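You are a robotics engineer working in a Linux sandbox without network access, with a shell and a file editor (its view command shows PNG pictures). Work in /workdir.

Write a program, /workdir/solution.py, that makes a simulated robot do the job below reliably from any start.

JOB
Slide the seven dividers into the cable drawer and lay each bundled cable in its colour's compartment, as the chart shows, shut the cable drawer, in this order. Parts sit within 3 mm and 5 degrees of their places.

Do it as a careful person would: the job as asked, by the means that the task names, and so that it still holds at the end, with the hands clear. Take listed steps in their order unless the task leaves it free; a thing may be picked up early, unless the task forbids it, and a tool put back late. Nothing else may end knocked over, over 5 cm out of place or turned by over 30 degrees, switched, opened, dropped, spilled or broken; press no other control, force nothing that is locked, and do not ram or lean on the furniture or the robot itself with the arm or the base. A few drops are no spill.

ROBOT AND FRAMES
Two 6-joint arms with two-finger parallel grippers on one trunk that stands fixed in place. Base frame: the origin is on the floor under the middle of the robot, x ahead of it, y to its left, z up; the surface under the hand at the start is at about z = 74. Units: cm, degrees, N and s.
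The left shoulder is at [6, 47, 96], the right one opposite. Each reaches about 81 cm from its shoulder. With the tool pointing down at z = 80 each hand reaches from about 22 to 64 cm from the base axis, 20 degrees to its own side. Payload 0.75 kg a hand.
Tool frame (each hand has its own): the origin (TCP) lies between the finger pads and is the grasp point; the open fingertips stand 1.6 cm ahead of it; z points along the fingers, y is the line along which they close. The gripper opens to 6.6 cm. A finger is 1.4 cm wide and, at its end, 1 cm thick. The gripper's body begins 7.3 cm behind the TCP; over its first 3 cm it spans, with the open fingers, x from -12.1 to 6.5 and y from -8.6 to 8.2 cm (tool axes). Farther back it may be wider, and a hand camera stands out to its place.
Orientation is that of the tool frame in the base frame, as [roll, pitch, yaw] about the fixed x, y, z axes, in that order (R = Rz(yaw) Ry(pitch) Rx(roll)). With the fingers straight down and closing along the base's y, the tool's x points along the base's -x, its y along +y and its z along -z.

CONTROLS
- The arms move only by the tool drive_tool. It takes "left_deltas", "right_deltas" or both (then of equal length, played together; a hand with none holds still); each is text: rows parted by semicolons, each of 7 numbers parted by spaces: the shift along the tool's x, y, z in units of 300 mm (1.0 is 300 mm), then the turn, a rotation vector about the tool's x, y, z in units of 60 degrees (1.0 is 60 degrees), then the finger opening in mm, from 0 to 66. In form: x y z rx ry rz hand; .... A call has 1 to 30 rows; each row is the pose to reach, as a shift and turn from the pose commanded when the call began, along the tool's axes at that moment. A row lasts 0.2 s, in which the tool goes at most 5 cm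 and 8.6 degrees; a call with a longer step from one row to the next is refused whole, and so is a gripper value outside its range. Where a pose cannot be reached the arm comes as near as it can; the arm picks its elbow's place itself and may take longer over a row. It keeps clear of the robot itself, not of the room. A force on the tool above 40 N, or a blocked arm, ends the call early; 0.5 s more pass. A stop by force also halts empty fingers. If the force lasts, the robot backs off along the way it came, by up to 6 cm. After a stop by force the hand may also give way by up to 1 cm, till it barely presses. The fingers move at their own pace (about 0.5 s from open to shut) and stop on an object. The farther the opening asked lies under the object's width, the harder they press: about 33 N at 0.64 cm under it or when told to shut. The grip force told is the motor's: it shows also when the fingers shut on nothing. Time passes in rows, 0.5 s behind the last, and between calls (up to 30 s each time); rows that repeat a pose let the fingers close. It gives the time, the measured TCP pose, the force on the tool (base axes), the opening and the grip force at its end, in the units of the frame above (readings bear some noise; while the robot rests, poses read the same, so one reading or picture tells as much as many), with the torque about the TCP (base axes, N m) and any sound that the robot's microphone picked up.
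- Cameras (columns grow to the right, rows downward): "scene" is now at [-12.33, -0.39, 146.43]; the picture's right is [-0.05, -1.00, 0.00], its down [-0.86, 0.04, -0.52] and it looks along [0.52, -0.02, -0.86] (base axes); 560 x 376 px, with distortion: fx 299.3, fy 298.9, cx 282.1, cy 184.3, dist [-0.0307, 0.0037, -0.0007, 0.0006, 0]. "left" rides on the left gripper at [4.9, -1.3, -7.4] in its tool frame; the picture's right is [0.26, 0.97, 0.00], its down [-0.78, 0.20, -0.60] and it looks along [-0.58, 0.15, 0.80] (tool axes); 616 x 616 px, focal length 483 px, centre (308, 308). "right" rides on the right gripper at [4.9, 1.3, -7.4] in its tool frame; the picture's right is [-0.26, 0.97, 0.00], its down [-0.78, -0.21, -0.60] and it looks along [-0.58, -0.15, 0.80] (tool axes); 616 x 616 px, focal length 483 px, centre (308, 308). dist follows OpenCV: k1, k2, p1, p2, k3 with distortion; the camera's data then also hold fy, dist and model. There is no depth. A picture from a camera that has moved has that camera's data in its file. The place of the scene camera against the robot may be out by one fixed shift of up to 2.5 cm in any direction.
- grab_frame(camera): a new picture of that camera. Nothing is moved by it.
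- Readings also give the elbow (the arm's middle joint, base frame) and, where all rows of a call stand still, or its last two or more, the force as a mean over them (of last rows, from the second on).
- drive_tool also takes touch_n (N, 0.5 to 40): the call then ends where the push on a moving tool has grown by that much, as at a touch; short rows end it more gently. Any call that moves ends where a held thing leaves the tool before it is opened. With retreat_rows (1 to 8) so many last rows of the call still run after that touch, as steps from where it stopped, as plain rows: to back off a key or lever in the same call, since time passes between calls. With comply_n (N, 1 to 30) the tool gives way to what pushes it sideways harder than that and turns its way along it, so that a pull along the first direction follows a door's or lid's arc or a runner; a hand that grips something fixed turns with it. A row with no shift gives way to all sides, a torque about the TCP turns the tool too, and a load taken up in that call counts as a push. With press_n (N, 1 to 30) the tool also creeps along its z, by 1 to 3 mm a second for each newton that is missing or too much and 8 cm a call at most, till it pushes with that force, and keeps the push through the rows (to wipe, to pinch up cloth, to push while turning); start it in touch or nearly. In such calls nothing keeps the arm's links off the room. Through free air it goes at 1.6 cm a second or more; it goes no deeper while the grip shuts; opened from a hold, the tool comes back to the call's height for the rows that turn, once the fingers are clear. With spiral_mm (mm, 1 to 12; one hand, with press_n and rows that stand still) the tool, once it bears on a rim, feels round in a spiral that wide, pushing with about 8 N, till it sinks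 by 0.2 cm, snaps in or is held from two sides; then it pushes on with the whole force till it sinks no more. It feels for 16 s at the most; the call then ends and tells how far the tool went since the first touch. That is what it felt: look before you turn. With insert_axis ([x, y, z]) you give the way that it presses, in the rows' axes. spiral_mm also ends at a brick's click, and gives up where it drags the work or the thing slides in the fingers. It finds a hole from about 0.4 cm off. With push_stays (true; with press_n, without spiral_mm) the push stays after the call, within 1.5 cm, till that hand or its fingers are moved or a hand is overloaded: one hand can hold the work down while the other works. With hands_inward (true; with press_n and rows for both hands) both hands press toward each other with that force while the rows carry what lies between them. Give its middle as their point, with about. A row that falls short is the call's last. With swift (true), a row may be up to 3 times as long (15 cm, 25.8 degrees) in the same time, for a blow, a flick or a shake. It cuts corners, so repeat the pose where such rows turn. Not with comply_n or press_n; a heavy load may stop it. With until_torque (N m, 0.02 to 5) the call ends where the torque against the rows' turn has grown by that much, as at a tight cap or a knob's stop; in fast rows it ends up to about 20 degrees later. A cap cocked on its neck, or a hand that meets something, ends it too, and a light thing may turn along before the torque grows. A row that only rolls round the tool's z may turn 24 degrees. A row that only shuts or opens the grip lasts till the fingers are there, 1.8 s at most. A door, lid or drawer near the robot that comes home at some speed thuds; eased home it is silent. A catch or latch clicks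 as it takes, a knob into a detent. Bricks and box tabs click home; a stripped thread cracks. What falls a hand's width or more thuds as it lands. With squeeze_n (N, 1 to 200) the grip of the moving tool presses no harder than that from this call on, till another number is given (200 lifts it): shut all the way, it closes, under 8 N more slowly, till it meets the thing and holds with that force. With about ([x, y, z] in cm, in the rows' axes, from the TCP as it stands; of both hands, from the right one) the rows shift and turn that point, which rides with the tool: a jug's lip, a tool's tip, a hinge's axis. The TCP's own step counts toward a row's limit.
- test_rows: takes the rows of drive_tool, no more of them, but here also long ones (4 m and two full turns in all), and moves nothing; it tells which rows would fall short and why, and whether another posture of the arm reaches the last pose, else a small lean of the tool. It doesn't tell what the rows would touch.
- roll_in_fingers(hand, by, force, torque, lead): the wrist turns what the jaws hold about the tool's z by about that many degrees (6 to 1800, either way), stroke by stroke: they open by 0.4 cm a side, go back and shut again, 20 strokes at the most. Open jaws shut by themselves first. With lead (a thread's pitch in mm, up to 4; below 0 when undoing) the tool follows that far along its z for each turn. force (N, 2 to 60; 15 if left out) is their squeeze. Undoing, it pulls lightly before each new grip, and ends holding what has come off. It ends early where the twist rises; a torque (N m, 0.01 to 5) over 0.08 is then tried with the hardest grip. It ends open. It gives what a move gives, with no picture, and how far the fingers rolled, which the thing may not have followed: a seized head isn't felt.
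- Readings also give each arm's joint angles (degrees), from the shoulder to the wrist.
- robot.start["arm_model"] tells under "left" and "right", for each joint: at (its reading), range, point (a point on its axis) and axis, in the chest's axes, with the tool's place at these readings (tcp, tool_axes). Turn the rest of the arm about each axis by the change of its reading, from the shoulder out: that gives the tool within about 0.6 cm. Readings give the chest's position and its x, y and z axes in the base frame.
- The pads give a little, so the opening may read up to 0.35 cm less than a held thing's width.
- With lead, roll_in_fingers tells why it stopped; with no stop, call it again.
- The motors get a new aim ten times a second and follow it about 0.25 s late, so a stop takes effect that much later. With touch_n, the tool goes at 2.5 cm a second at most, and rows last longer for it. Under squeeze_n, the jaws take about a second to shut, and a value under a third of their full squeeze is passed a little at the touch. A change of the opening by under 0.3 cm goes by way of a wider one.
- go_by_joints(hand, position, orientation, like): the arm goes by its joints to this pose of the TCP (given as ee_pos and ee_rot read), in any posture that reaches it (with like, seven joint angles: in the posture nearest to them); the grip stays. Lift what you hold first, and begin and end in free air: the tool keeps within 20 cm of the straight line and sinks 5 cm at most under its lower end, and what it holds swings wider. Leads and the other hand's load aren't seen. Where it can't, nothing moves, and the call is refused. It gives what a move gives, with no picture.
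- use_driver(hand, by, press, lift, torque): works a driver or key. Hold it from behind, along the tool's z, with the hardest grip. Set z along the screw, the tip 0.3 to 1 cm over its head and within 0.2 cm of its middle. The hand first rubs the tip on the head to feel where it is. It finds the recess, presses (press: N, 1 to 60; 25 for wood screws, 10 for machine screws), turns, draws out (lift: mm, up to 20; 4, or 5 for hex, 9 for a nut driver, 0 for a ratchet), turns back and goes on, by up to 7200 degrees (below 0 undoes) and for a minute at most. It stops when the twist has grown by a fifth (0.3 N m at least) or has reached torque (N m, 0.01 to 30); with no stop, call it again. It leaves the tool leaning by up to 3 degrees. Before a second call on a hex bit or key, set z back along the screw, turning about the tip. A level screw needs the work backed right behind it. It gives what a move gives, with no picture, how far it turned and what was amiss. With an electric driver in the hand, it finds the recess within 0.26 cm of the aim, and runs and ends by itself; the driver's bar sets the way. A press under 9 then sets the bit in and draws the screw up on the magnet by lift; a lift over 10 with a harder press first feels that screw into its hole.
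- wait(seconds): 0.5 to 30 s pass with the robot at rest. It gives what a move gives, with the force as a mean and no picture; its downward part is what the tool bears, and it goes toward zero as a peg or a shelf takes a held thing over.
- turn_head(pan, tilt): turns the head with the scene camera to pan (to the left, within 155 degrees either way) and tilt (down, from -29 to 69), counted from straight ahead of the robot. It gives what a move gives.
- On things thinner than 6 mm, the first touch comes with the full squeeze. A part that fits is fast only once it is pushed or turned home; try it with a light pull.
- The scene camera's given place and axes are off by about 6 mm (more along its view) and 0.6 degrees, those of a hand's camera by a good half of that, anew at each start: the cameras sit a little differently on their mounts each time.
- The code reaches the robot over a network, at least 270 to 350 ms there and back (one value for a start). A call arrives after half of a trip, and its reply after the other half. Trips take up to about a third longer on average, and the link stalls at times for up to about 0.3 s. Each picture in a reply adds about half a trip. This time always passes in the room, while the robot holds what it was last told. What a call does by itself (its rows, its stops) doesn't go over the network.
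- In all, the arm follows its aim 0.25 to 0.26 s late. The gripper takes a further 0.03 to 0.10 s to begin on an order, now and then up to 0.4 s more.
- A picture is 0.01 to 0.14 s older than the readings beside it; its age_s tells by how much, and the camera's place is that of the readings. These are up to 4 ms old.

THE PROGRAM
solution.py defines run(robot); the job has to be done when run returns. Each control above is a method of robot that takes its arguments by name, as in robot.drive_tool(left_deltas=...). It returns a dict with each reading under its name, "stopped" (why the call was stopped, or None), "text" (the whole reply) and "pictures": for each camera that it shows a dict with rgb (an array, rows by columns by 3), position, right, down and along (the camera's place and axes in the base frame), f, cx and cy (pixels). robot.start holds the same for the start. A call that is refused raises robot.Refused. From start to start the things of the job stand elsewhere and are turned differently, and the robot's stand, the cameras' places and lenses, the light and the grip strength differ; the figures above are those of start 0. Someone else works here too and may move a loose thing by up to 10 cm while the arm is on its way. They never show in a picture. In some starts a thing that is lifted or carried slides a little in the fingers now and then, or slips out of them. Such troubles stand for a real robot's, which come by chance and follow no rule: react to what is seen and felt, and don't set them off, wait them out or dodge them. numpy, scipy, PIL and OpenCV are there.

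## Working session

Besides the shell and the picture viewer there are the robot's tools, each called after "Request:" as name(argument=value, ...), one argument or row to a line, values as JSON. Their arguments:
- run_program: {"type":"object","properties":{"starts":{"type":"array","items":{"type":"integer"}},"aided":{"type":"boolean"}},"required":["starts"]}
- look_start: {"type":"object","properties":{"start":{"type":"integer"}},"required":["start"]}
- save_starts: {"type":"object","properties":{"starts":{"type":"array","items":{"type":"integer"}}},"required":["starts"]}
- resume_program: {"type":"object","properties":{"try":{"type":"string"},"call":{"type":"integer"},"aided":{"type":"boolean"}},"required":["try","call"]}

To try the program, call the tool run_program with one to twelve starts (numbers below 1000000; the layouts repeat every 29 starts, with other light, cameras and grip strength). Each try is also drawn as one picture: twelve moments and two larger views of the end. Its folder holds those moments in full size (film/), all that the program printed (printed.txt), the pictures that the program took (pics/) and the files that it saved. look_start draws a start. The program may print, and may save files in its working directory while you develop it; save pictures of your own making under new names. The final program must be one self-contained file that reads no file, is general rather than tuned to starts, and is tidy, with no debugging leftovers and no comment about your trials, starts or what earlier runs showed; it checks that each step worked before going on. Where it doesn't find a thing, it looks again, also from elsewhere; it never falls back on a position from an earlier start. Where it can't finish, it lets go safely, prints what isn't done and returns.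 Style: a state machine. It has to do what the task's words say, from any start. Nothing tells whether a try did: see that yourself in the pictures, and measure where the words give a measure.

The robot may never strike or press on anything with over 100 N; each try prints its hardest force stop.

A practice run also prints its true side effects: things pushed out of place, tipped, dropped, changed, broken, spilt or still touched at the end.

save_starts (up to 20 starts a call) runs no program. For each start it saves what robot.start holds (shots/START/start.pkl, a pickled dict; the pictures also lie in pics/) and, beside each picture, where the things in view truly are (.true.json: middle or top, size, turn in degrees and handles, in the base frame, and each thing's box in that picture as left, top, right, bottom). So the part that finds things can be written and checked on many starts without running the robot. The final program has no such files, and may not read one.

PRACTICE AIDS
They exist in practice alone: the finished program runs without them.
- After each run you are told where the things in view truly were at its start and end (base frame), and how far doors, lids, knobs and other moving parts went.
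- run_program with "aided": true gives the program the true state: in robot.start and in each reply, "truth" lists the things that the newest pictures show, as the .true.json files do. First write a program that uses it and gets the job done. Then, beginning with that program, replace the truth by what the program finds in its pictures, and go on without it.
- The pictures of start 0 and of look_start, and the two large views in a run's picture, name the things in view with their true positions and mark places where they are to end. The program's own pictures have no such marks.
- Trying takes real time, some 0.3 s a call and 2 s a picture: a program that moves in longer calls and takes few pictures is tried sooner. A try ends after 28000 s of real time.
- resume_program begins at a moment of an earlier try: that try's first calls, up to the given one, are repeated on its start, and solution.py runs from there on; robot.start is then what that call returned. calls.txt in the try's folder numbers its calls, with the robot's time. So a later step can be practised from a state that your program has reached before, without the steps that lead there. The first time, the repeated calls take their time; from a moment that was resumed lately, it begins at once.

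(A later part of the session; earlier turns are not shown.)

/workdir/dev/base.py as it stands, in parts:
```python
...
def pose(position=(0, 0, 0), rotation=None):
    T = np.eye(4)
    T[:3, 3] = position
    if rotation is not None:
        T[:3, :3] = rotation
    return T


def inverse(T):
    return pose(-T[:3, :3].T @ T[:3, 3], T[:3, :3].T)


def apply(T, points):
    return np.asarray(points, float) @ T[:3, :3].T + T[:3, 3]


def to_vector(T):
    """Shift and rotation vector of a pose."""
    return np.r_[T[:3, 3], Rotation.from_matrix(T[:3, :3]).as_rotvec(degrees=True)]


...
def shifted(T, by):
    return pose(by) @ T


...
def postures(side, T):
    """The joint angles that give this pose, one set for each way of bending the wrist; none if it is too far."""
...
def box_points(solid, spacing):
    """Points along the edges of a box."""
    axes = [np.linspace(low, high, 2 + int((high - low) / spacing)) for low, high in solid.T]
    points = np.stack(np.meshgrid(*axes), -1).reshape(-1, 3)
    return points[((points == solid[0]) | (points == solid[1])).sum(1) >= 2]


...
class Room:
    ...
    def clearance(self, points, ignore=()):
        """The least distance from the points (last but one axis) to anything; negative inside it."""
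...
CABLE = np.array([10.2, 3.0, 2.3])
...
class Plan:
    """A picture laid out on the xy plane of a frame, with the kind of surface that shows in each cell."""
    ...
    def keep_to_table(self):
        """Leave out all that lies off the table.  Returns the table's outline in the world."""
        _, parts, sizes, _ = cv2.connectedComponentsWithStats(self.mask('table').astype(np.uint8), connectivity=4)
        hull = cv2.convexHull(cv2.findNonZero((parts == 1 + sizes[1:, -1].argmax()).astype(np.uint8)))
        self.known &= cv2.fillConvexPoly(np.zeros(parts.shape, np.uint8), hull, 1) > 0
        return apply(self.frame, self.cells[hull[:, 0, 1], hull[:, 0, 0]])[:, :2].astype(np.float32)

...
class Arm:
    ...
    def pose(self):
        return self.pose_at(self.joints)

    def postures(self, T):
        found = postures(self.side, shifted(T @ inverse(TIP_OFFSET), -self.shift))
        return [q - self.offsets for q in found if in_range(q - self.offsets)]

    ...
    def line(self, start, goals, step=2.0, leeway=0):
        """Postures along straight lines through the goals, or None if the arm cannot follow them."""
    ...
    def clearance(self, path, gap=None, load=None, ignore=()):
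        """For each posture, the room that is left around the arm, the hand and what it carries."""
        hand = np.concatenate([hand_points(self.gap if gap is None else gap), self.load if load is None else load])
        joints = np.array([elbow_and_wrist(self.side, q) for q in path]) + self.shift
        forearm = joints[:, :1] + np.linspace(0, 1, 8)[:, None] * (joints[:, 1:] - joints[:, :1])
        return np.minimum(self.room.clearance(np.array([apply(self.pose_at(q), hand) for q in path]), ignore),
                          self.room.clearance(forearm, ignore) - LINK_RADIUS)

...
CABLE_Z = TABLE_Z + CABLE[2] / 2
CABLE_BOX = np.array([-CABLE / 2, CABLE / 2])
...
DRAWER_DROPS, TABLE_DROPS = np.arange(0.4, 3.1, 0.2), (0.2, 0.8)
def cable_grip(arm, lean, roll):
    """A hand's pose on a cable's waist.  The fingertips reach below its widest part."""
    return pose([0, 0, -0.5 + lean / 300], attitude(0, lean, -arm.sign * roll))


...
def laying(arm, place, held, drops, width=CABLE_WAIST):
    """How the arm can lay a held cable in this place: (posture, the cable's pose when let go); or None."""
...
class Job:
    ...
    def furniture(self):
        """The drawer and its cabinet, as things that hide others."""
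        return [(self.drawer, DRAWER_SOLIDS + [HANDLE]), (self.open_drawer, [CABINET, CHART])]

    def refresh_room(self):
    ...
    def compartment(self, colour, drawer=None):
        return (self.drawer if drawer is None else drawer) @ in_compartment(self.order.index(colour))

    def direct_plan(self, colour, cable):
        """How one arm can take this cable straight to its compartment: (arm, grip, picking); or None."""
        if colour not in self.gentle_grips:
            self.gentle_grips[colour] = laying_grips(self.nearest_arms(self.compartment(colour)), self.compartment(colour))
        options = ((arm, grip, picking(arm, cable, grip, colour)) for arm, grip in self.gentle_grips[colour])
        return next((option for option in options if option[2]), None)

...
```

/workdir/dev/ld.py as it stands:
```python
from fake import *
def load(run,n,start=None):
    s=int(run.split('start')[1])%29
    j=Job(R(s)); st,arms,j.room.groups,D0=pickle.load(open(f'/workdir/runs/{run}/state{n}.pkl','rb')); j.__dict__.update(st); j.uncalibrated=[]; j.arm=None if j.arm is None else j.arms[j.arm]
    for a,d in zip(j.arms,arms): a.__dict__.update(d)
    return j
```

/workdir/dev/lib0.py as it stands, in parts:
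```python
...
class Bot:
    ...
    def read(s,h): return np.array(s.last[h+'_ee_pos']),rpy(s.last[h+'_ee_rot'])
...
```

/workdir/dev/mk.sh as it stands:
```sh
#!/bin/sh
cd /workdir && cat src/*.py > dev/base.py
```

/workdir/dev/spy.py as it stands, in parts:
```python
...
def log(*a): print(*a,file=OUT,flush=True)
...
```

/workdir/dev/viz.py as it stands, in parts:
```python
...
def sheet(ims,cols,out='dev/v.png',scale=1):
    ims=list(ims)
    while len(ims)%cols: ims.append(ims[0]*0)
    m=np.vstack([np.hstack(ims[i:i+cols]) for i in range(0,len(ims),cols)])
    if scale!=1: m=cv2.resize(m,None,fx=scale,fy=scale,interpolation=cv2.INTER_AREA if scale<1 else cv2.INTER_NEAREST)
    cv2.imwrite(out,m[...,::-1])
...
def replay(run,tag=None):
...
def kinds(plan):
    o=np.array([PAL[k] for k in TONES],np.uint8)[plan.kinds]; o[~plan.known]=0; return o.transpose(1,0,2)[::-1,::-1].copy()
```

View /workdir/dev/v.png

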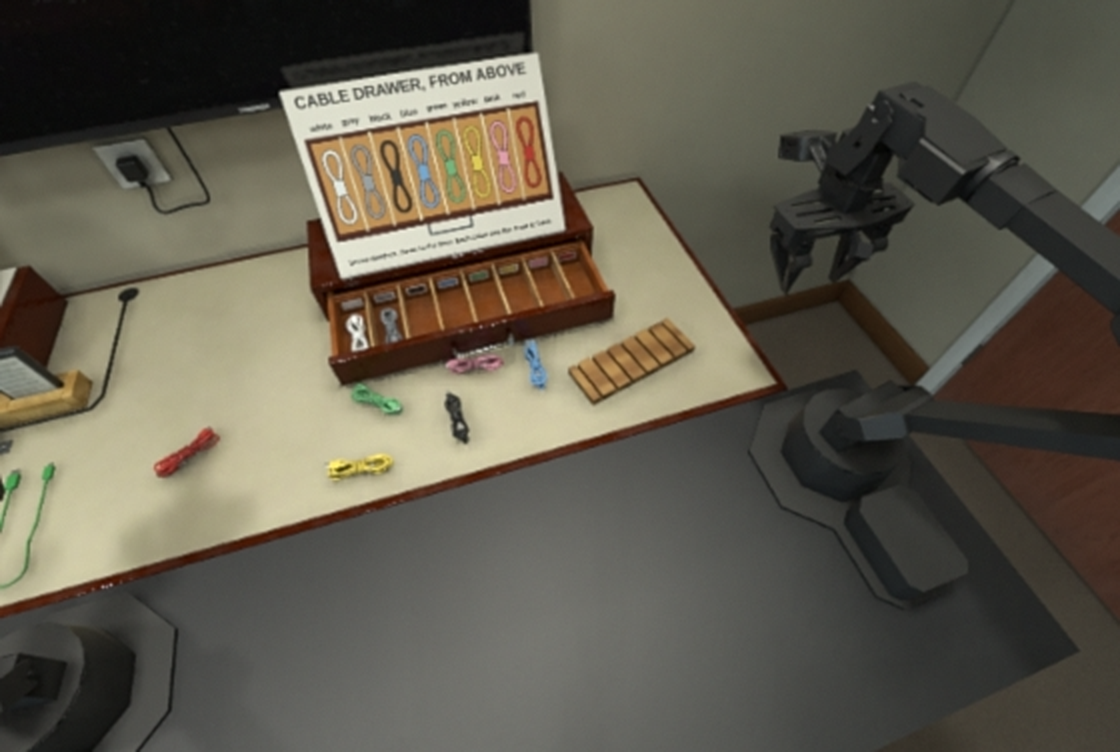

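```bash
cd /workdir && sh dev/mk.sh; cat > dev/t_g.py <<'E'
import sys; sys.path.insert(0,'/workdir/dev')
from ld import *
j=load('030_start103',408)
pics=[a[0] for t,a,k in replay('030_start103','scene')]
print(len(pics)); ims=[]
for p in pics[-4:]+pics[:1]:
    plan=Plan(p,pose([46,0,CABLE_Z]),27,68,0.3,j.furniture()); plan.keep_to_table()
    k=kinds(plan); r=np.clip(plan.rgb,0,255).astype(np.uint8).transpose(1,0,2)[::-1,::-1]
    sl=(slice(80,160),slice(180,270)); ims+= [k[sl],r[sl]]
    i=np.unravel_index(np.linalg.norm(plan.cells[...,:2]+[46-34.9,0],axis=2).argmin(),plan.known.shape)
    print(plan.table_tone); print(plan.tones[i[0]-6:i[0]+7,i[1]+7].T); print(plan.kinds[i[0]-6:i[0]+7,i[1]+7])
sheet(ims,4,scale=3)
E
python3 dev/t_g.py
```

```text
59
[ 5.14  0.03 -0.19]
[[ 0.02  0.01 -0.05 -0.23 -0.52 -0.7  -0.64 -0.55 -0.61 -0.76 -0.64 -0.32 -0.08]
 [-0.   -0.   -0.01 -0.01 -0.01 -0.01 -0.01 -0.02 -0.01 -0.01 -0.01 -0.01 -0.01]
 [-0.    0.    0.02  0.02  0.03  0.05  0.07  0.08  0.07  0.04  0.02  0.03  0.03]]
[0 0 0 0 0 0 0 4 0 0 0 0 0]
[ 5.13  0.03 -0.19]
[[ 0.03  0.03  0.03 -0.07 -0.34 -0.68 -0.88 -0.97 -1.02 -0.98 -0.8  -0.39 -0.11]
 [ 0.    0.   -0.   -0.01 -0.01 -0.02 -0.03 -0.04 -0.05 -0.04 -0.03 -0.01 -0.01]
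 [-0.01 -0.    0.01  0.03  0.03  0.04  0.07  0.09  0.09  0.07  0.04  0.04  0.04]]
[0 0 0 0 0 0 4 4 4 4 4 0 0]
[ 5.13  0.03 -0.19]
[[ 0.02 -0.01 -0.09 -0.28 -0.57 -0.78 -0.79 -0.76 -0.8  -0.83 -0.63 -0.3  -0.05]
 [ 0.    0.    0.   -0.   -0.   -0.01 -0.01 -0.01 -0.01 -0.    0.   -0.   -0.  ]
 [-0.    0.    0.01  0.02  0.02  0.05  0.07  0.09  0.08  0.05  0.03  0.03  0.03]]
[0 0 0 0 0 0 4 4 4 4 0 0 0]
[ 5.12  0.03 -0.19]
[[ 0.05  0.03 -0.03 -0.22 -0.53 -0.78 -0.81 -0.73 -0.8  -0.81 -0.53 -0.22 -0.03]
 [-0.   -0.   -0.   -0.01 -0.01 -0.01 -0.02 -0.02 -0.02 -0.02 -0.01 -0.01 -0.  ]
 [ 0.    0.01  0.02  0.02  0.03  0.05  0.08  0.08  0.06  0.03  0.02  0.03  0.03]]
[0 0 0 0 0 4 4 4 4 0 0 0 0]
[ 5.12  0.03 -0.19]
[[ 0.17  0.16  0.16  0.16  0.16  0.16  0.16  0.16  0.15  0.15  0.15  0.15  0.15]
 [-0.   -0.   -0.   -0.   -0.   -0.   -0.    0.    0.    0.    0.01  0.01  0.  ]
 [ 0.    0.01  0.01  0.    0.01  0.01  0.01  0.01  0.01  0.02  0.02  0.02  0.02]]
[0 0 0 0 0 0 0 0 0 0 0 0 0]
```

View /workdir/dev/v.png

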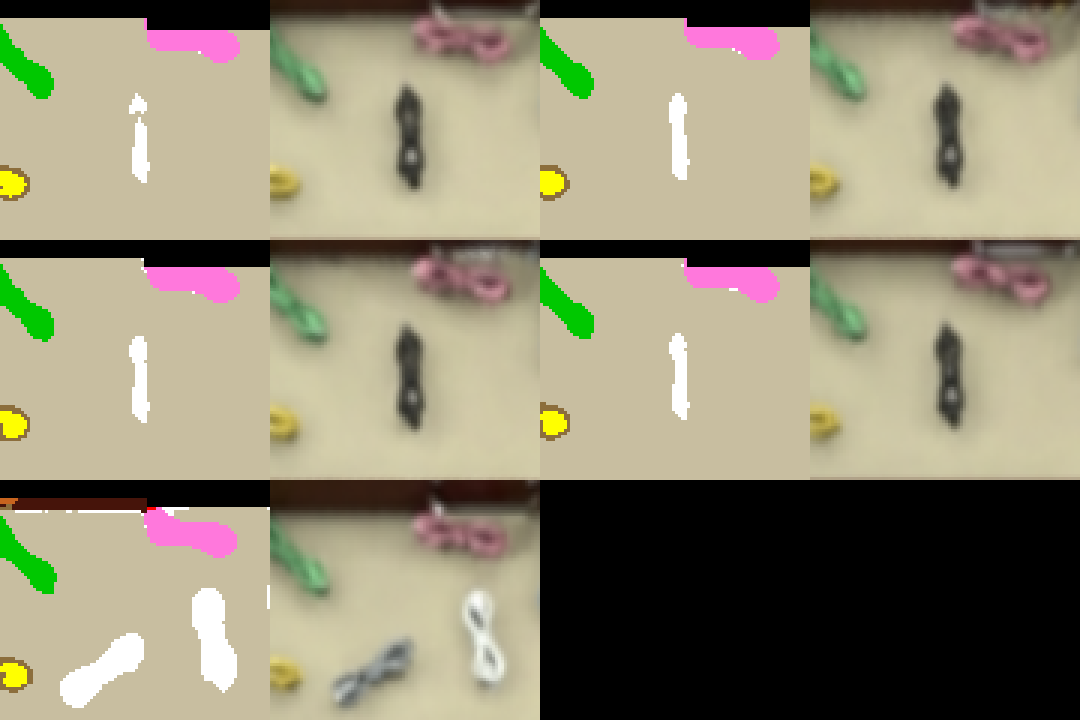

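```bash
cd /workdir && ls runs | tr '\n' ' '; ls dev; python3 - <<'E'
import glob,re,collections
import numpy as np
for f in sorted(glob.glob('runs/0[23]*/log.txt')):
    L=open(f).read().split('\n'); out=[]
    for l in L:
        if l.startswith('  neutrals'): out.append(l[10:]); break
    print(f[5:-8],out)
E
```

```text
002_start1 004_start0 005_start0 006_start0 007_start0 007_start12 007_start3 007_start9 008_start29 008_start30 008_start31 009_start0 010_start3 011_start0 012_start3 013_start0 014_start0 015_start17 015_start3 016_start17 017_start30 017_start33 017_start42 017_start46 017_start68 017_start73 018_start3 018_start4 019_start0 019_start1 019_start2 019_start3 019_start4 019_start5 019_start6 019_start7 020_start1 020_start17 020_start2 020_start3 020_start4 020_start5 020_start6 020_start7 021_start1 021_start17 021_start3 021_start5 022_start3 023_start3 024_start11 024_start13 024_start20 024_start24 024_start25 024_start8 025_start0 025_start13 025_start24 025_start8 026_start1 026_start13 026_start24 026_start9 027_start24 027_start9 028_start24 028_start9 029_start1 029_start13 029_start24 029_start9 030_start103 030_start107 030_start109 030_start87 030_start90 030_start91 030_start95 030_start98 P.pkl
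ba0.py
ba1.py
ba2.py
base.py
build.sh
c.png
cabs.py
crop.py
ed.py
fake.py
final.sh
fing.py
fits.pkl
ims.pkl
ins.py
k.py
lab.py
lay.py
ld.py
lg.sh
lib0.py
m.png
m0.png
m12.png
m18.png
m2.py
m24.png
m6.png
mk.sh
mont.py
plot.py
r.png
reach.py
rect.py
sc.py
spy.py
st.py
st2.py
st3.py
sum.py
sw.py
t1.py
t_bl.py
t_blk.py
t_cab.py
t_cal.py
t_chk.py
t_col.py
t_col2.py
t_div.py
t_dp.py
t_dr.py
t_dv.py
t_dv2.py
t_far.py
t_fing.py
t_fol.py
t_g.py
t_ho.py
t_k.py
t_lab.py
t_lag.py
t_lay.py
t_pl.py
t_rep.py
t_ro.py
t_rt.py
t_sc.py
t_sc0.py
t_sil.py
t_sl.py
t_st.py
t_sv.py
t_take.py
t_tone.py
t_tr.py
t_v.py
v.png
viz.py
x_cab.py
x_data.py
x_data2.py
x_drop.py
x_dropdata.py
x_ins.py
x_probe.py
x_push.py
x_sing.py
x_slide.py
020_start1 [' [-0.24, 0.07, -0.69]']
020_start17 [' [-0.25, 0.12, -1.14]']
020_start2 [' [-0.2, 0.15, -1.17]']
020_start3 [' [-0.17, 0.04, -1.07]']
020_start4 [' [0.14, -0.27, 0.2]']
020_start5 [' [-0.31, 0.14, -1.16]']
020_start6 [' [0.08, -0.23]']
020_start7 [' [-0.22, 0.18, -1.04]']
021_start1 [' [-0.28, 0.08, -0.61]']
021_start17 [' [0.07, -0.21, -1.09]']
021_start3 [' [-0.17, 0.04, -1.05]']
021_start5 [' [-0.28, 0.12, -1.21]']
022_start3 []
023_start3 [' [-0.16, 0.02, -1.11]']
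024_start11 [' [-0.22  0.09 -1.16] [0.94 0.83 0.77]']
024_start13 [' [-0.22  0.1  -1.04] [0.94 0.82 0.5 ]']
024_start20 [' [-0.16  0.13 -1.19] [0.93 0.92 0.73]']
024_start24 [' [ 0.08 -0.22 -1.07] [0.94 0.93 0.56]']
024_start25 [' [ 0.15 -0.2  -1.09] [0.9  0.86 0.54]']
024_start8 [' [-0.22  0.09 -1.23] [0.86 0.78 0.58]']
025_start0 [' [-0.21 -1.24  0.07] [0.92 0.8  0.74]']
025_start13 [' [-0.2   0.08 -0.99] [0.94 0.83 0.42]']
025_start24 [' [ 0.08 -0.23 -1.08] [0.94 0.93 0.56]']
025_start8 [' [-0.29  0.07 -1.17] [0.87 0.79 0.52]']
026_start1 [' [-0.25  0.11 -1.08 -0.69] [0.94 0.89 0.62 0.5 ]']
026_start13 [' [-0.22  0.08 -1.04] [0.95 0.81 0.51]']
026_start24 [' [ 0.09 -0.2  -1.1 ] [0.94 0.92 0.57]']
026_start9 [' [ 0.14 -0.25 -1.1 ] [0.92 0.92 0.56]']
027_start24 [' [ 0.09 -0.2  -1.1 ] [0.94 0.92 0.57]']
027_start9 [' [ 0.13 -0.24 -1.11] [0.91 0.91 0.57]']
028_start24 [' [ 0.09 -0.19 -1.1 ] [0.94 0.93 0.57]']
028_start9 [' [ 0.11 -0.25 -1.11] [0.91 0.9  0.57]']
029_start1 [' [-0.26  0.1  -1.11 -0.72] [0.94 0.89 0.63 0.51]']
029_start13 [' [-0.19  0.07 -0.97] [0.93 0.83 0.41]']
029_start24 [' [ 0.09 -0.23 -1.13] [0.95 0.93 0.6 ]']
029_start9 [' [ 0.13 -0.24 -1.11] [0.91 0.91 0.57]']
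030_start103 [' [-0.25  0.15 -1.08] [0.88 0.88 0.48]']
030_start107 [' [ 0.13 -0.17 -1.16] [0.9  0.85 0.65]']
030_start109 [' [ 0.14 -0.22 -1.12] [0.91 0.9  0.66]']
030_start87 [' [-0.23  0.07 -1.16] [0.94 0.8  0.66]']
030_start90 [' [-0.19  0.07 -1.15] [0.93 0.82 0.58]']
030_start91 [' [-0.22  0.08 -1.05] [0.9  0.87 0.58]']
030_start95 [' [-0.3   0.09 -1.25] [0.9  0.83 0.69]']
030_start98 [' [-0.24  0.14 -1.12] [0.93 0.77 0.68]']
```

```bash
cd /workdir && cat > dev/t_g.py <<'E'
import sys; sys.path.insert(0,'/workdir/dev')
from ld import *
for run,n,col,side,lean in (('030_start103',285,'black',0,26),('030_start109',308,'blue',1,20)):
    j=load(run,n); arm=j.arms[side]; place=j.compartment(col); grip=cable_grip(arm,lean,0); j.refresh_room()
    print(run,place[:3,3],arm.shift,arm.offsets)
    for g in j.__class__.direct_plan.__globals__['laying_grips'](j.arms,place): print('  option',g[0].side,g[1][:3,2].round(2),to_vector(inverse(place)@laying(g[0],place,inverse(g[1]),DRAWER_DROPS)[1])[:3])
    for dx in (0,0.1,0.2,-0.1,-0.2):
      for gap in (2.0,1.9):
        held=pose([dx,0,0])@inverse(grip); r=laying(arm,place,held,DRAWER_DROPS,gap)
        print(dx,gap,None if r is None else to_vector(inverse(place)@r[1])[:3])
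    held=inverse(grip)
    for drop in DRAWER_DROPS[::2]:
        let_go=place@pose([0,0,drop]); goals=[shifted(let_go,[0,0,r])@inverse(held) for r in (5.5-drop,0)]
        for q in arm.postures(goals[0]):
            path=arm.line(q,goals)
            if path: print(round(drop,1),q.round(0),min(p[2] for p in path).round(0),arm.clearance(path,gap=2.7,load=apply(held,box_points(CABLE_BOX,2.5))).min().round(2))
E
python3 dev/t_g.py
```

```text
030_start103 [56.68  1.97 76.95] [1.18 0.08 0.02] [ 0.66  0.11 -0.15 -3.32 -1.51  0.27]
  option left [ 0.44  0.   -0.9 ] [-1.4  0.   1.2]
  option left [ 0.53  0.   -0.85] [0.  0.  1.4]
  option left [ 0.62  0.   -0.79] [0.  0.  1.6]
0 2.0 [-1.4  0.   1.2]
0 1.9 [-1.4  0.   1.2]
0.1 2.0 [-1.4  0.   1.2]
0.1 1.9 [-1.4  0.   1.2]
0.2 2.0 None
0.2 1.9 None
-0.1 2.0 [-1.4  0.   1.2]
-0.1 1.9 [-1.4  0.   1.2]
-0.2 2.0 [-1.4  0.   1.2]
-0.2 1.9 [-1.4  0.   1.2]
030_start109 [55.23 -4.9  76.95] [ 0.51 -1.93 -0.17] [ 0.78  0.05 -0.2  -0.37  0.03 -2.24]
  option right [ 0.34  0.   -0.94] [-1.4  0.   1. ]
  option right [ 0.44  0.   -0.9 ] [0.  0.  1.2]
  option right [ 0.53  0.   -0.85] [0.  0.  1.4]
0 2.0 [-1.4  0.   1. ]
0 1.9 [-1.4  0.   1. ]
0.1 2.0 None
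0.1 1.9 None
0.2 2.0 None
0.2 1.9 None
-0.1 2.0 [-1.4  0.   1. ]
-0.1 1.9 [-1.4  0.   1. ]
-0.2 2.0 [-1.4  0.   1. ]
-0.2 1.9 [-1.4  0.   1. ]
```

```bash
cd /workdir && for f in runs/0[123]*/log.txt; do grep -H -E "SETBACK.*(lost|not where|missed)" $f | cut -c1-150; done; echo; for r in runs/02[4-9]* runs/030*; do echo $r $(grep -c "^take_cable" $r/log.txt) $(grep -c "  CABLE" $r/log.txt) $(tail -1 $r/printed.txt | cut -c1-60); done; cat dev/t_pl.py dev/cabs.py
```

```text
runs/018_start3/log.txt:SETBACK take_cable the fingers missed the cable 46
runs/018_start3/log.txt:SETBACK take_cable the left hand lost what it held 81
runs/018_start3/log.txt:SETBACK take_cable the green cable is not where it was 108
runs/018_start4/log.txt:SETBACK take_cable the fingers missed the cable 34
runs/019_start0/log.txt:SETBACK take_cable the black cable is not where it was 250
runs/019_start0/log.txt:SETBACK take_cable the black cable is not where it was 280
runs/019_start2/log.txt:SETBACK fit_divider the right hand lost what it held 62
runs/019_start5/log.txt:SETBACK take_divider the right hand lost what it held 152
runs/021_start1/log.txt:SETBACK take_cable the left hand lost what it held 330
runs/021_start1/log.txt:SETBACK take_cable the fingers missed the cable 361
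runs/021_start1/log.txt:SETBACK take_cable the fingers missed the cable 376
runs/021_start1/log.txt:SETBACK take_cable the fingers missed the cable 389
runs/021_start1/log.txt:SETBACK take_cable the left hand lost what it held 417
runs/021_start1/log.txt:SETBACK take_cable the fingers missed the cable 500
runs/021_start1/log.txt:SETBACK take_cable the fingers missed the cable 517
runs/021_start1/log.txt:SETBACK take_cable the fingers missed the cable 572
runs/021_start17/log.txt:SETBACK lift_divider the right hand lost what it held 38
runs/021_start17/log.txt:SETBACK take_stray the fingers missed the divider 63
runs/021_start17/log.txt:SETBACK take_stray the fingers missed the divider 88
runs/021_start17/log.txt:SETBACK take_stray the fingers missed the divider 113
runs/021_start17/log.txt:SETBACK take_stray the fingers missed the divider 138
runs/021_start17/log.txt:SETBACK take_stray the fingers missed the divider 163
runs/021_start17/log.txt:SETBACK take_stray the fingers missed the divider 188
runs/021_start17/log.txt:SETBACK take_stray the fingers missed the divider 213
runs/021_start17/log.txt:SETBACK take_stray the fingers missed the divider 238
runs/021_start17/log.txt:SETBACK take_stray the fingers missed the divider 263
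runs/024_start13/log.txt:SETBACK choose the rack is not where it was 53
runs/025_start0/log.txt:SETBACK lift_divider the right hand lost what it held 40
runs/025_start0/log.txt:SETBACK lift_divider the right hand lost what it held 83
runs/025_start0/log.txt:SETBACK lift_divider the right hand lost what it held 142
runs/025_start13/log.txt:SETBACK lift_divider the right hand lost what it held 41
runs/025_start13/log.txt:SETBACK lift_divider the right hand lost what it held 201
runs/025_start13/log.txt:SETBACK take_stray the fingers missed the divider 217
runs/025_start13/log.txt:SETBACK lift_divider the right hand lost what it held 279
runs/025_start13/log.txt:SETBACK lift_divider the right hand lost what it held 350
runs/025_start13/log.txt:SETBACK lift_divider the right hand lost what it held 422
runs/025_start13/log.txt:SETBACK lift_divider the right hand lost what it held 468
runs/025_start13/log.txt:SETBACK lift_divider the right hand lost what it held 513
runs/025_start24/log.txt:SETBACK lift_divider the right hand lost what it held 40
runs/025_start24/log.txt:SETBACK hand_over the left hand lost what it held 59
runs/025_start24/log.txt:SETBACK take_stray the fingers missed the divider 152
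runs/025_start8/log.txt:SETBACK lift_divider the right hand lost what it held 41
runs/025_start8/log.txt:SETBACK lift_divider the right hand lost what it held 63
runs/025_start8/log.txt:SETBACK lift_divider the right hand lost what it held 86
runs/025_start8/log.txt:SETBACK lift_divider the right hand lost what it held 104
runs/025_start8/log.txt:SETBACK lift_divider the right hand lost what it held 122
runs/025_start8/log.txt:SETBACK lift_divider the right hand lost what it held 245
runs/025_start8/log.txt:SETBACK hand_over the right hand lost what it held 265
runs/025_start8/log.txt:SETBACK lift_divider the right hand lost what it held 284
runs/025_start8/log.txt:SETBACK lift_divider the right hand lost what it held 302
runs/025_start8/log.txt:SETBACK lift_divider the right hand lost what it held 320
runs/025_start8/log.txt:SETBACK lift_divider the right hand lost what it held 338
runs/025_start8/log.txt:SETBACK lift_divider the right hand lost what it held 356
runs/025_start8/log.txt:SETBACK lift_divider the right hand lost what it held 374
runs/025_start8/log.txt:SETBACK lift_divider the right hand lost what it held 392
runs/025_start8/log.txt:SETBACK survey the right hand lost what it held 395
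runs/025_start8/log.txt:SETBACK lift_divider the right hand lost what it held 413
runs/025_start8/log.txt:SETBACK give_up the right hand lost what it held 414
runs/026_start9/log.txt:SETBACK carry_divider the right hand lost what it held 39
runs/030_start91/log.txt:SETBACK hand_over the right hand lost what it held 161
runs/030_start98/log.txt:SETBACK lift_divider the right hand lost what it held 176

runs/024_start11 0 0 Not done: the divider of groove 1, the divider of groove 2,
runs/024_start13 0 0 Not done: the divider of groove 1, the divider of groove 2,
runs/024_start20 0 0 Not done: the divider of groove 1, the divider of groove 2,
runs/024_start24 0 0 Not done: the divider of groove 1, the divider of groove 2,
runs/024_start25 0 0 Not done: the divider of groove 1, the divider of groove 2,
runs/024_start8 0 0 Not done: the divider of groove 1, the divider of groove 2,
runs/025_start0 0 0 2
runs/025_start13 0 0 6
runs/025_start24 0 0 0
runs/025_start8 0 0 2
runs/026_start1 1 0
runs/026_start13 1 1
runs/026_start24 2 1
runs/026_start9 12 7
runs/027_start24 0 0
runs/027_start9 0 0
runs/028_start24 0 0 Not done: the divider of groove 1, the divider of groove 2,
runs/028_start9 0 0 Not done: the divider of groove 1, the divider of groove 2,
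runs/029_start1 13 8 Done.
runs/029_start13 13 8 Done.
runs/029_start24 14 8 Done.
runs/029_start9 13 8 Done.
runs/030_start103 4 2 Not done: the black cable, the blue cable, the green cable,
runs/030_start107 11 8 Done.
runs/030_start109 18 2 Not done: the grey cable, the blue cable, the green cable, t
runs/030_start87 14 8 Done.
runs/030_start90 13 8 Done.
runs/030_start91 15 8 Done.
runs/030_start95 12 8 Done.
runs/030_start98 10 8 Done.
import sys,time; sys.path.insert(0,'/workdir/dev')
from fake import *
for s in range(int(sys.argv[1]),29,2):
    j=fake_job(s); j.filled=list(range(7)); j.slots=[]; o=[]; t0=time.time()
    for _ in range(25):
        j.refresh_room()
        if j.depth and not j.blocked: o.append('pull' if sliding(j.arms,j.open_drawer,8,0) else 'NOPULL'); j.depth=0; continue
        if not j.cables: break
        p=next(j.cable_plans(),None)
        if p is None:
            if j.blocked: o.append('FAIL'); break
            o.append('push' if sliding(j.arms,j.open_drawer,0,8) else 'NOPUSH'); j.depth=8; j.blocked=list(j.cables); continue
        c,a,g,pk,spot=p
        if spot is None:
            l=laying(a,j.compartment(c),inverse(g),DRAWER_DROPS); o.append(f'{c[:3]}{np.degrees(np.arcsin(g[0,2])):.0f}{"r"*round(abs(g[1,2])*10)}:{l[1][2,3]-FLOOR_Z-1.15:.1f}'); del j.cables[c]
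        else: j.cables[c]=spot; o.append('>'+c[:3]); j.blocked=[x for x in j.blocked if x!=c]
    print(s,*o,'shut' if sliding(j.arms,j.open_drawer,0,17) else 'NOSHUT',round(time.time()-t0),flush=True)
import re,sys,glob
for run in sys.argv[1:]:
  for f in sorted(glob.glob(f'/workdir/runs/{run}*/log.txt')):
    print(f.split('/')[-2]); cur={}
    for l in open(f):
        l=re.sub(r' +',' ',l).replace('[ ','[').replace(' ]',']').strip()
        for k in ('plan','gap','drop','lowered','hand'):
            if l.startswith(k+' '): cur[k]=l[len(k)+1:]
        if l.startswith('sight ') and l[6].isalpha(): cur['n']=l.split()[2]
        if l.startswith('CABLE'):
            p=re.findall(r'\[.*?\]',cur['plan']); print(' ',cur['n'],l[6:].replace('true ',''),'| z',p[1],'gap',cur['gap'],'drop',cur['drop'],'low',cur['lowered'])
```

```bash
cd /workdir && cat src/h_dividers.py
```

```text
# ------------------------------------------------------------------ handling dividers

def face_grip(from_end, lean, depth):
    """A hand's pose on a divider's faces: over its top edge, leaning back over its near end."""
    return pose([from_end - DIVIDER[0] / 2, 0, DIVIDER[2] / 2 - depth], attitude(0, lean))


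def cross_grips(divider):
    """Poses of the hand astride a divider that lies or leans, with the fingertips just above its lower edge."""
    along = divider[:3, 0]
    aside = np.cross([0, 0, 1], along) / np.hypot(*along[:2])
    level_frame = pose(rotation=divider[:3, :3].T @ np.c_[along, aside, np.cross(along, aside)])
    height = 0.5 - abs(level_frame[2, 2]) * DIVIDER[2] / 2
    places = itertools.product((8, 0, 20, 32), (-3, -1.5, -5.3, 0)) if abs(level_frame[2, 2]) < 0.8 else ()
    return [level_frame @ pose([x, 0, height], attitude(0, lean)) for lean, x in places]


FITTING_GRIPS = (face_grip(5.0, 40, 1.2), face_grip(4.7, 45, 0.85), face_grip(5.6, 36, 1.2))
REACHING_GRIPS = (face_grip(3.8, 49, 0.85), face_grip(3.0, 54, 0.85))
PLAIN_GRIPS = [face_grip(3.5, lean, depth) for depth in (1.2, 0.7) for lean in (28, 18, 38, 8)]
DIVIDER_FEET = np.array([[-1, 0, -1], [1, 0, -1]]) * DIVIDER / 2
STAND_OFF = pose([0, 0, -2.3])
STRAIGHT_UP = np.array([[0, 0, 1.4], [0, 0, 5]])
END_FOR_END = pose(rotation=turn('z', 180))
FLIPS = [np.eye(4)] + [pose(rotation=turn(axis, 180)) for axis in 'zxy']

WIDE_SEARCH = pose_grid(span(1.2, 0.3), span(1.2, 0.3), span(1.2, 0.3), [0], span(3, 3), span(3, 3))
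CLOSE_SEARCH = pose_grid([0], span(0.7, 0.05), span(0.2, 0.2), span(2, 2), [0], span(2, 1))
HELD_SEARCH = pose_grid(span(0.5, 0.1), [0], span(0.5, 0.1), span(1.5, 0.75), span(6, 1.5), [0])
ROLLED_SEARCH = pose_grid(span(0.8, 0.4), [0], span(1.2, 0.2), span(32, 4), span(9, 3), [0])
SLIPPED_SEARCH = pose_grid(span(1.6, 0.2), [0], span(1.6, 0.2), span(1.5, 1.5), span(26, 2), [0])


def width_in(grip):
    """How wide a divider is between the fingers of this grip."""
    return np.abs(grip[:3, 1]) @ DIVIDER


def opening_for(grip):
    return width_in(grip) + 1.4


def in_groove(groove, x=0.0, z=0.0):
    """A divider's pose in the drawer's frame, with its far end a trifle low."""
    return pose([x, groove_y(groove), z + DIVIDER[2] / 2], turn('y', 0.6))


def deepest(groove, held):
    """How near to the floor a divider that is held so gets before the hand meets the drawer's front."""
    front = Room()
    front.put('front', np.eye(4), [FRONT_PANEL, HANDLE])
    hand = apply(inverse(held), hand_points(DIVIDER[1]))
    return next((z for z in np.arange(0, 1.6, 0.1) if front.clearance(apply(in_groove(groove, 0, z), hand)) > -0.2), 1.6)


def fitting_posture(arm, drawer, groove, held, elbow):
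    """The posture above a groove from which the arm, its elbow bent this much, can lower a divider into it; or None."""
    places = ((-1.2, 7.2), (0.2, 6.1), (0, deepest(groove, held)))
    goals = [drawer @ in_groove(groove, x, z) @ inverse(held) for x, z in places]
    return arm.posture_for(goals, -0.3, elbow, gap=DIVIDER[1], load=NOTHING, ignore=('dividers',))


def suits_fitting(held):
    """Whether a divider that is held so leaves the camera a good view of its groove."""
    hand = inverse(held)
    return any(abs(hand[0, 3] - grip[0, 3]) < 1.0 and abs(hand[2, 3] - 0.95) < 0.75 and
               np.linalg.norm(to_vector(held @ grip)[3:]) < 8 for grip in FITTING_GRIPS + REACHING_GRIPS)


def crowded(arm, divider, grip, ignore=()):
    """Whether something else stands between the open fingers of this grip."""
    jaw = np.linspace([0, -0.5, 0], [0, 0.5, 0], 20) * opening_for(grip) - [0, 0, 1]
    return arm.room.clearance(apply(divider @ grip, jaw), ('stray', 'given', *COLOURS, *ignore)) < 0


def taking_posture(arm, divider, grip, way=(), ignore=()):
    """The posture from which the arm can look at a divider, take it with this grip and go this way with it; or None."""
    goals = [divider @ grip @ STAND_OFF, divider @ grip, *(shifted(divider @ grip, shift) for shift in way)]
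    if crowded(arm, divider, grip, ['rack']):
        return None
    return arm.posture_for(goals, 0.2, gap=opening_for(grip), load=NOTHING, ignore=ignore)


def side_view(arm, divider):
    """A posture from which the hand's camera sees a divider's face: its left one, or the upper one if it is tilted."""
    side = -1 if divider[2, 1] < -0.2 else 1
    return arm.viewpoint(apply(divider, [-1, 0, 0]), [divider[:3, :3] @ attitude(-11 * arm.sign - side * swing, lean)
                                                       for lean in (30, 20, 10) for swing in (35, 25, 50, 65)])


def sight_divider(arm, guess, search, spread):
    divider, fit = fit_divider(arm.look(), guess, search, spread)
    log('  take', arm.robot.n, to_vector(inverse(guess) @ divider), fit.count, round(fit.share, 2), 'true', true_offset(arm, divider))  #dbg
    if fit.count < 100 or fit.share < 0.5:
        raise Setback('no divider is where it was expected')
    return divider


def pinch(arm, divider, grip):
    """Line up on a divider by sight and close on its faces.  Returns its pose in the hand."""
    arm.settle(divider @ grip @ STAND_OFF, 0.45, 2)
    divider = sight_divider(arm, divider, CLOSE_SEARCH, [0.05, 1, 0.1, 1, 0.2, 1.5])
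    arm.move(divider @ grip @ STAND_OFF, divider @ grip, step=0.6)
    arm.settle(divider @ grip, 0.2, 2)
    log('   hand', to_vector(inverse(divider @ grip) @ arm.pose))  #dbg
    arm.grip(SHUT)
    return from_vector(to_vector(inverse(arm.pose) @ divider @ grip) * [1, 0, 1, 0, 1, 0]) @ inverse(grip)


def straddle(arm, divider, grip):
    """Feel for what a divider lies on and close on its edges, which may tip it up.  Returns its pose in the hand."""
    arm.move(divider @ grip, step=0.6, touching=True)
    arm.move(shifted(divider @ grip, [0, 0, -1.1]), step=0.2, touching=True)
    log('   hand', to_vector(inverse(divider @ grip) @ arm.pose), arm.force)  #dbg
    arm.move(arm.pose, touching=True)
    arm.grip(SHUT)
    held = pose(to_vector(inverse(arm.pose) @ divider @ grip)[:3] * [1, 0, 1]) @ inverse(grip)
    if arm.gap < width_in(grip) - 0.6:
        slope = np.degrees(np.arccos([abs(grip[2, 1]), max(arm.gap - 0.3, 0) / DIVIDER[2]]))
        rise = np.diff(np.sin(np.radians(slope)))[0] * DIVIDER[2] / 2
        tipping = np.sign(divider[2, 1] * divider[2, 2]) * (slope[1] - slope[0])
        held = pose(rise * arm.pose[2, :3]) @ held @ pose(rotation=turn('x', -tipping))
    return held


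def keep_higher(arm, held):
    """Slide up along two dividers that stand face to face in the fingers, and close on the one that stands higher."""
    divider = arm.pose @ held
    arm.grip(arm.gap + 0.6)
    arm.move(shifted(arm.pose, [0, 0, RACK_Z + DIVIDER[2] / 2 + 0.3 - arm.pose[2, 3]]), step=0.3, touching=True)
    arm.grip(SHUT)
    return inverse(arm.pose) @ divider


def take_divider(arm, divider, grip, q):
    """From this posture, take hold of a divider whose place is known fairly well."""
    arm.travel(q, opening_for(grip))
    by_edges = width_in(grip) > 1
    held = (straddle if by_edges else pinch)(arm, divider, grip)
    log('   gap', arm.gap, width_in(grip), crowded(arm, divider, grip))  #dbg
    if by_edges and 0.5 < arm.gap < 1:
        held = keep_higher(arm, held)
        log('   higher', arm.gap)  #dbg
    if not (0.1 < arm.gap < 0.5 or (by_edges and 1.5 < arm.gap < DIVIDER[2] + 0.4 and not crowded(arm, divider, grip))):
        raise Setback('the fingers missed the divider')
    arm.hold(held, DIVIDER_BOX)


def see_held_divider(arm, picture, hiding=()):
    """Note where the divider now sits in the hand, as the picture shows it.  Returns whether it shows."""
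    hand = inverse(arm.held)
    picture.mask_fingers(arm.mount, arm.gap, (-arm.sign,) if arm.gap < 1 else (-1, 1))
    for T, solids in hiding:
        picture.mask(T, solids)
    searches = [(HELD_SEARCH, hand, 1.5, 0.6), (SLIPPED_SEARCH, hand, 1.5, 0.72)]
    if arm.gap > 1:
        searches.insert(0, (ROLLED_SEARCH, pose([hand[0, 3], 0, 0], turn('x', heading(hand[1:3, 1]))), 6, 0.6))
    for search, about, roll, least in searches:
        divider, fit = fit_divider(picture, arm.pose @ arm.held, search, [1, 0.05, 1, roll, 3, 0.4], about)
        log('     held', to_vector(inverse(arm.pose) @ divider @ hand), fit.count, round(fit.share, 2))  #dbg
        if fit.count > 60 and fit.share > least:
            arm.hold(inverse(arm.pose) @ divider, DIVIDER_BOX)
            return True
    return False


def handovers(giver, taker, grip, x):
    """Ways to pass the divider on, easiest first: (giver's pose, the divider's pose as the taker faces it)."""
    options = []
    for giving in (flip @ inverse(giver.held) for flip in FLIPS):
        between = Room()
        between.put('hand', giving, hand_solids(giver.gap + 1.5))
        room = between.clearance(apply(grip, hand_points(opening_for(grip))))
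        for ahead, z, swing, roll, pitch in itertools.product((0, 4), (86, 90, 94), *[(0, 30, 60, 90)] * 2, (0, 20, -20)):
            place = pose([x + ahead, 0, z], turn('z', -taker.sign * swing) @ turn('y', pitch) @ turn('x', -taker.sign * roll))
            if room > 0.5:
                cost = giver.strain(place @ giving) + taker.strain(place @ grip) + (z + ahead / 2) / 8 + 1 / room
                options.append((cost, place @ giving, place))
    return [option[1:] for option in sorted(options, key=lambda option: option[0]) if option[0] < np.inf]


class Insertion:
    """Steers a held divider into its groove by sight: over the front panel, into line, and down."""

    def __init__(self, arm, drawer, groove, filled):
        self.arm, self.drawer, self.groove, self.filled = arm, drawer, groove, filled
        self.sidesteps, self.aside = itertools.cycle((0.12, -0.12, 0.0)), 0.0
        self.clear, self.pull = 0.15, 0.25

    def goal(self, x, z, y=0.0):
        return self.drawer @ shifted(in_groove(self.groove, x, z), [0, self.aside + y, 0]) @ inverse(self.arm.held)

    def sight(self, drawer_too):
        """Look afresh.  Returns the divider's near and far foot, measured from the middle of the groove."""
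        arm, picture = self.arm, self.arm.look()
        drawer = track_drawer(picture, self.drawer, self.filled) if drawer_too else None
        self.drawer = self.drawer if drawer is None else drawer
        if not see_held_divider(arm, picture, [(self.drawer, [FRONT_PANEL])]):
            raise Setback('the divider cannot be made out in the fingers')
        feet = apply(inverse(self.drawer) @ arm.pose @ arm.held, DIVIDER_FEET) - [0, groove_y(self.groove), 0]
        log('    sight', arm.robot.n, feet[0], feet[1], drawer_too and drawer is not None, 'true', true_divider(arm, self.groove), 'F', arm.force)  #dbg
        return feet

    def run(self):
        state = self.above_panel
        for _ in range(30):
            state = state(self.sight(state in (self.above_panel, self.behind_panel)))
            if state is None:
                return
        raise Setback('the divider does not enter its groove')

    def correct(self, feet, top, bottom):
        """The joints overshoot when they reverse, so a correction goes on downward if there is room."""
        height = feet[:, 2].mean() - 0.15
        height = min(height, top) if height > bottom else top + 0.4 * (height < bottom - 0.3)
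        self.arm.move(self.goal(self.clear, height), step=0.5, touching=feet[:, 2].min() < WALL_TOP + 0.1)

    def above_panel(self, feet):
        ahead = feet[0, 0] + DIVIDER[0] / 2 - self.clear
        if -0.15 < ahead < 0.4 and np.abs(feet[:, 1]).max() < 0.4 and feet[0, 2] < 7.2:
            self.correct(feet, 4.9, 4.3)
            return self.behind_panel
        self.correct(feet, 6.5, 5.75)
        return self.above_panel

    def behind_panel(self, feet):
        """Once in line, go down with the near end drawn against the panel, which drags it towards the shoulder."""
        if feet[0, 2] > PANEL_TOP - 0.1 and feet[0, 2] > feet[1, 2] + 0.45:
            self.clear = min(self.clear + 0.15, 0.5)
            self.correct(feet, 6.5, 5.75)
            return self.above_panel
        if np.abs(feet[:, 1] - self.aside).max() < 0.16 and feet[:, 2].max() < PANEL_TOP - 0.15:
            self.arm.move(*(self.goal(-self.pull, z, -0.05 * self.arm.sign) for z in (4.2, 2.4)), step=0.25, touching=True)
            return self.entering
        self.correct(feet, 4.9, 4.3)
        return self.behind_panel

    def entering(self, feet):
        """Go a little deeper if it is not plain whether the higher end is in."""
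        if not 3.25 <= feet[:, 2].max() < 3.55:
            return self.entered(feet)
        self.arm.move(self.goal(-self.pull, 1.7), step=0.25, touching=True)
        return self.entered

    def entered(self, feet):
        """Go on down if both ends are in; else back off, to try again away from where the higher end is caught."""
        if feet[:, 2].max() < 3.25:
            self.arm.move(self.goal(-0.2, deepest(self.groove, self.arm.held) - 0.15, -self.aside), step=0.4, touching=True)
            return None
        caught = feet[feet[:, 2].argmax()]
        self.aside = np.clip(self.aside - 0.7 * caught[1], -0.25, 0.25) if abs(caught[1]) > 0.15 else next(self.sidesteps)
        self.pull = min(self.pull + 0.12 * (caught[0] > HALF_INSIDE), 0.6)
        self.arm.rise(5.0 - feet[:, 2].mean())
        return self.behind_panel


def seat_of(picture, drawer, groove, filled):
    """How high the near and the far foot of the divider in this groove stand; None if none shows there."""
    seat = pose([0, groove_y(groove), DIVIDER[2] / 2])
    hiding = [(drawer, DRAWER_SOLIDS + divider_solids(set(filled) - {groove}))]
    search = pose_grid([0], span(0.1, 0.1), np.arange(-0.2, 2.5, 0.1), [0], span(4, 0.8), [0])
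    divider, fit = fit_divider(picture, drawer @ seat, search, [0.1, 0.05, 2, 0.5, 4, 0.2], hiding=hiding)
    feet = apply(inverse(drawer) @ divider, DIVIDER_FEET)
    log('    seat', groove, feet[0], feet[1], fit.count, round(fit.share, 2))  #dbg
    return feet[:, 2] if fit.count > 80 and fit.share > 0.5 else None
```

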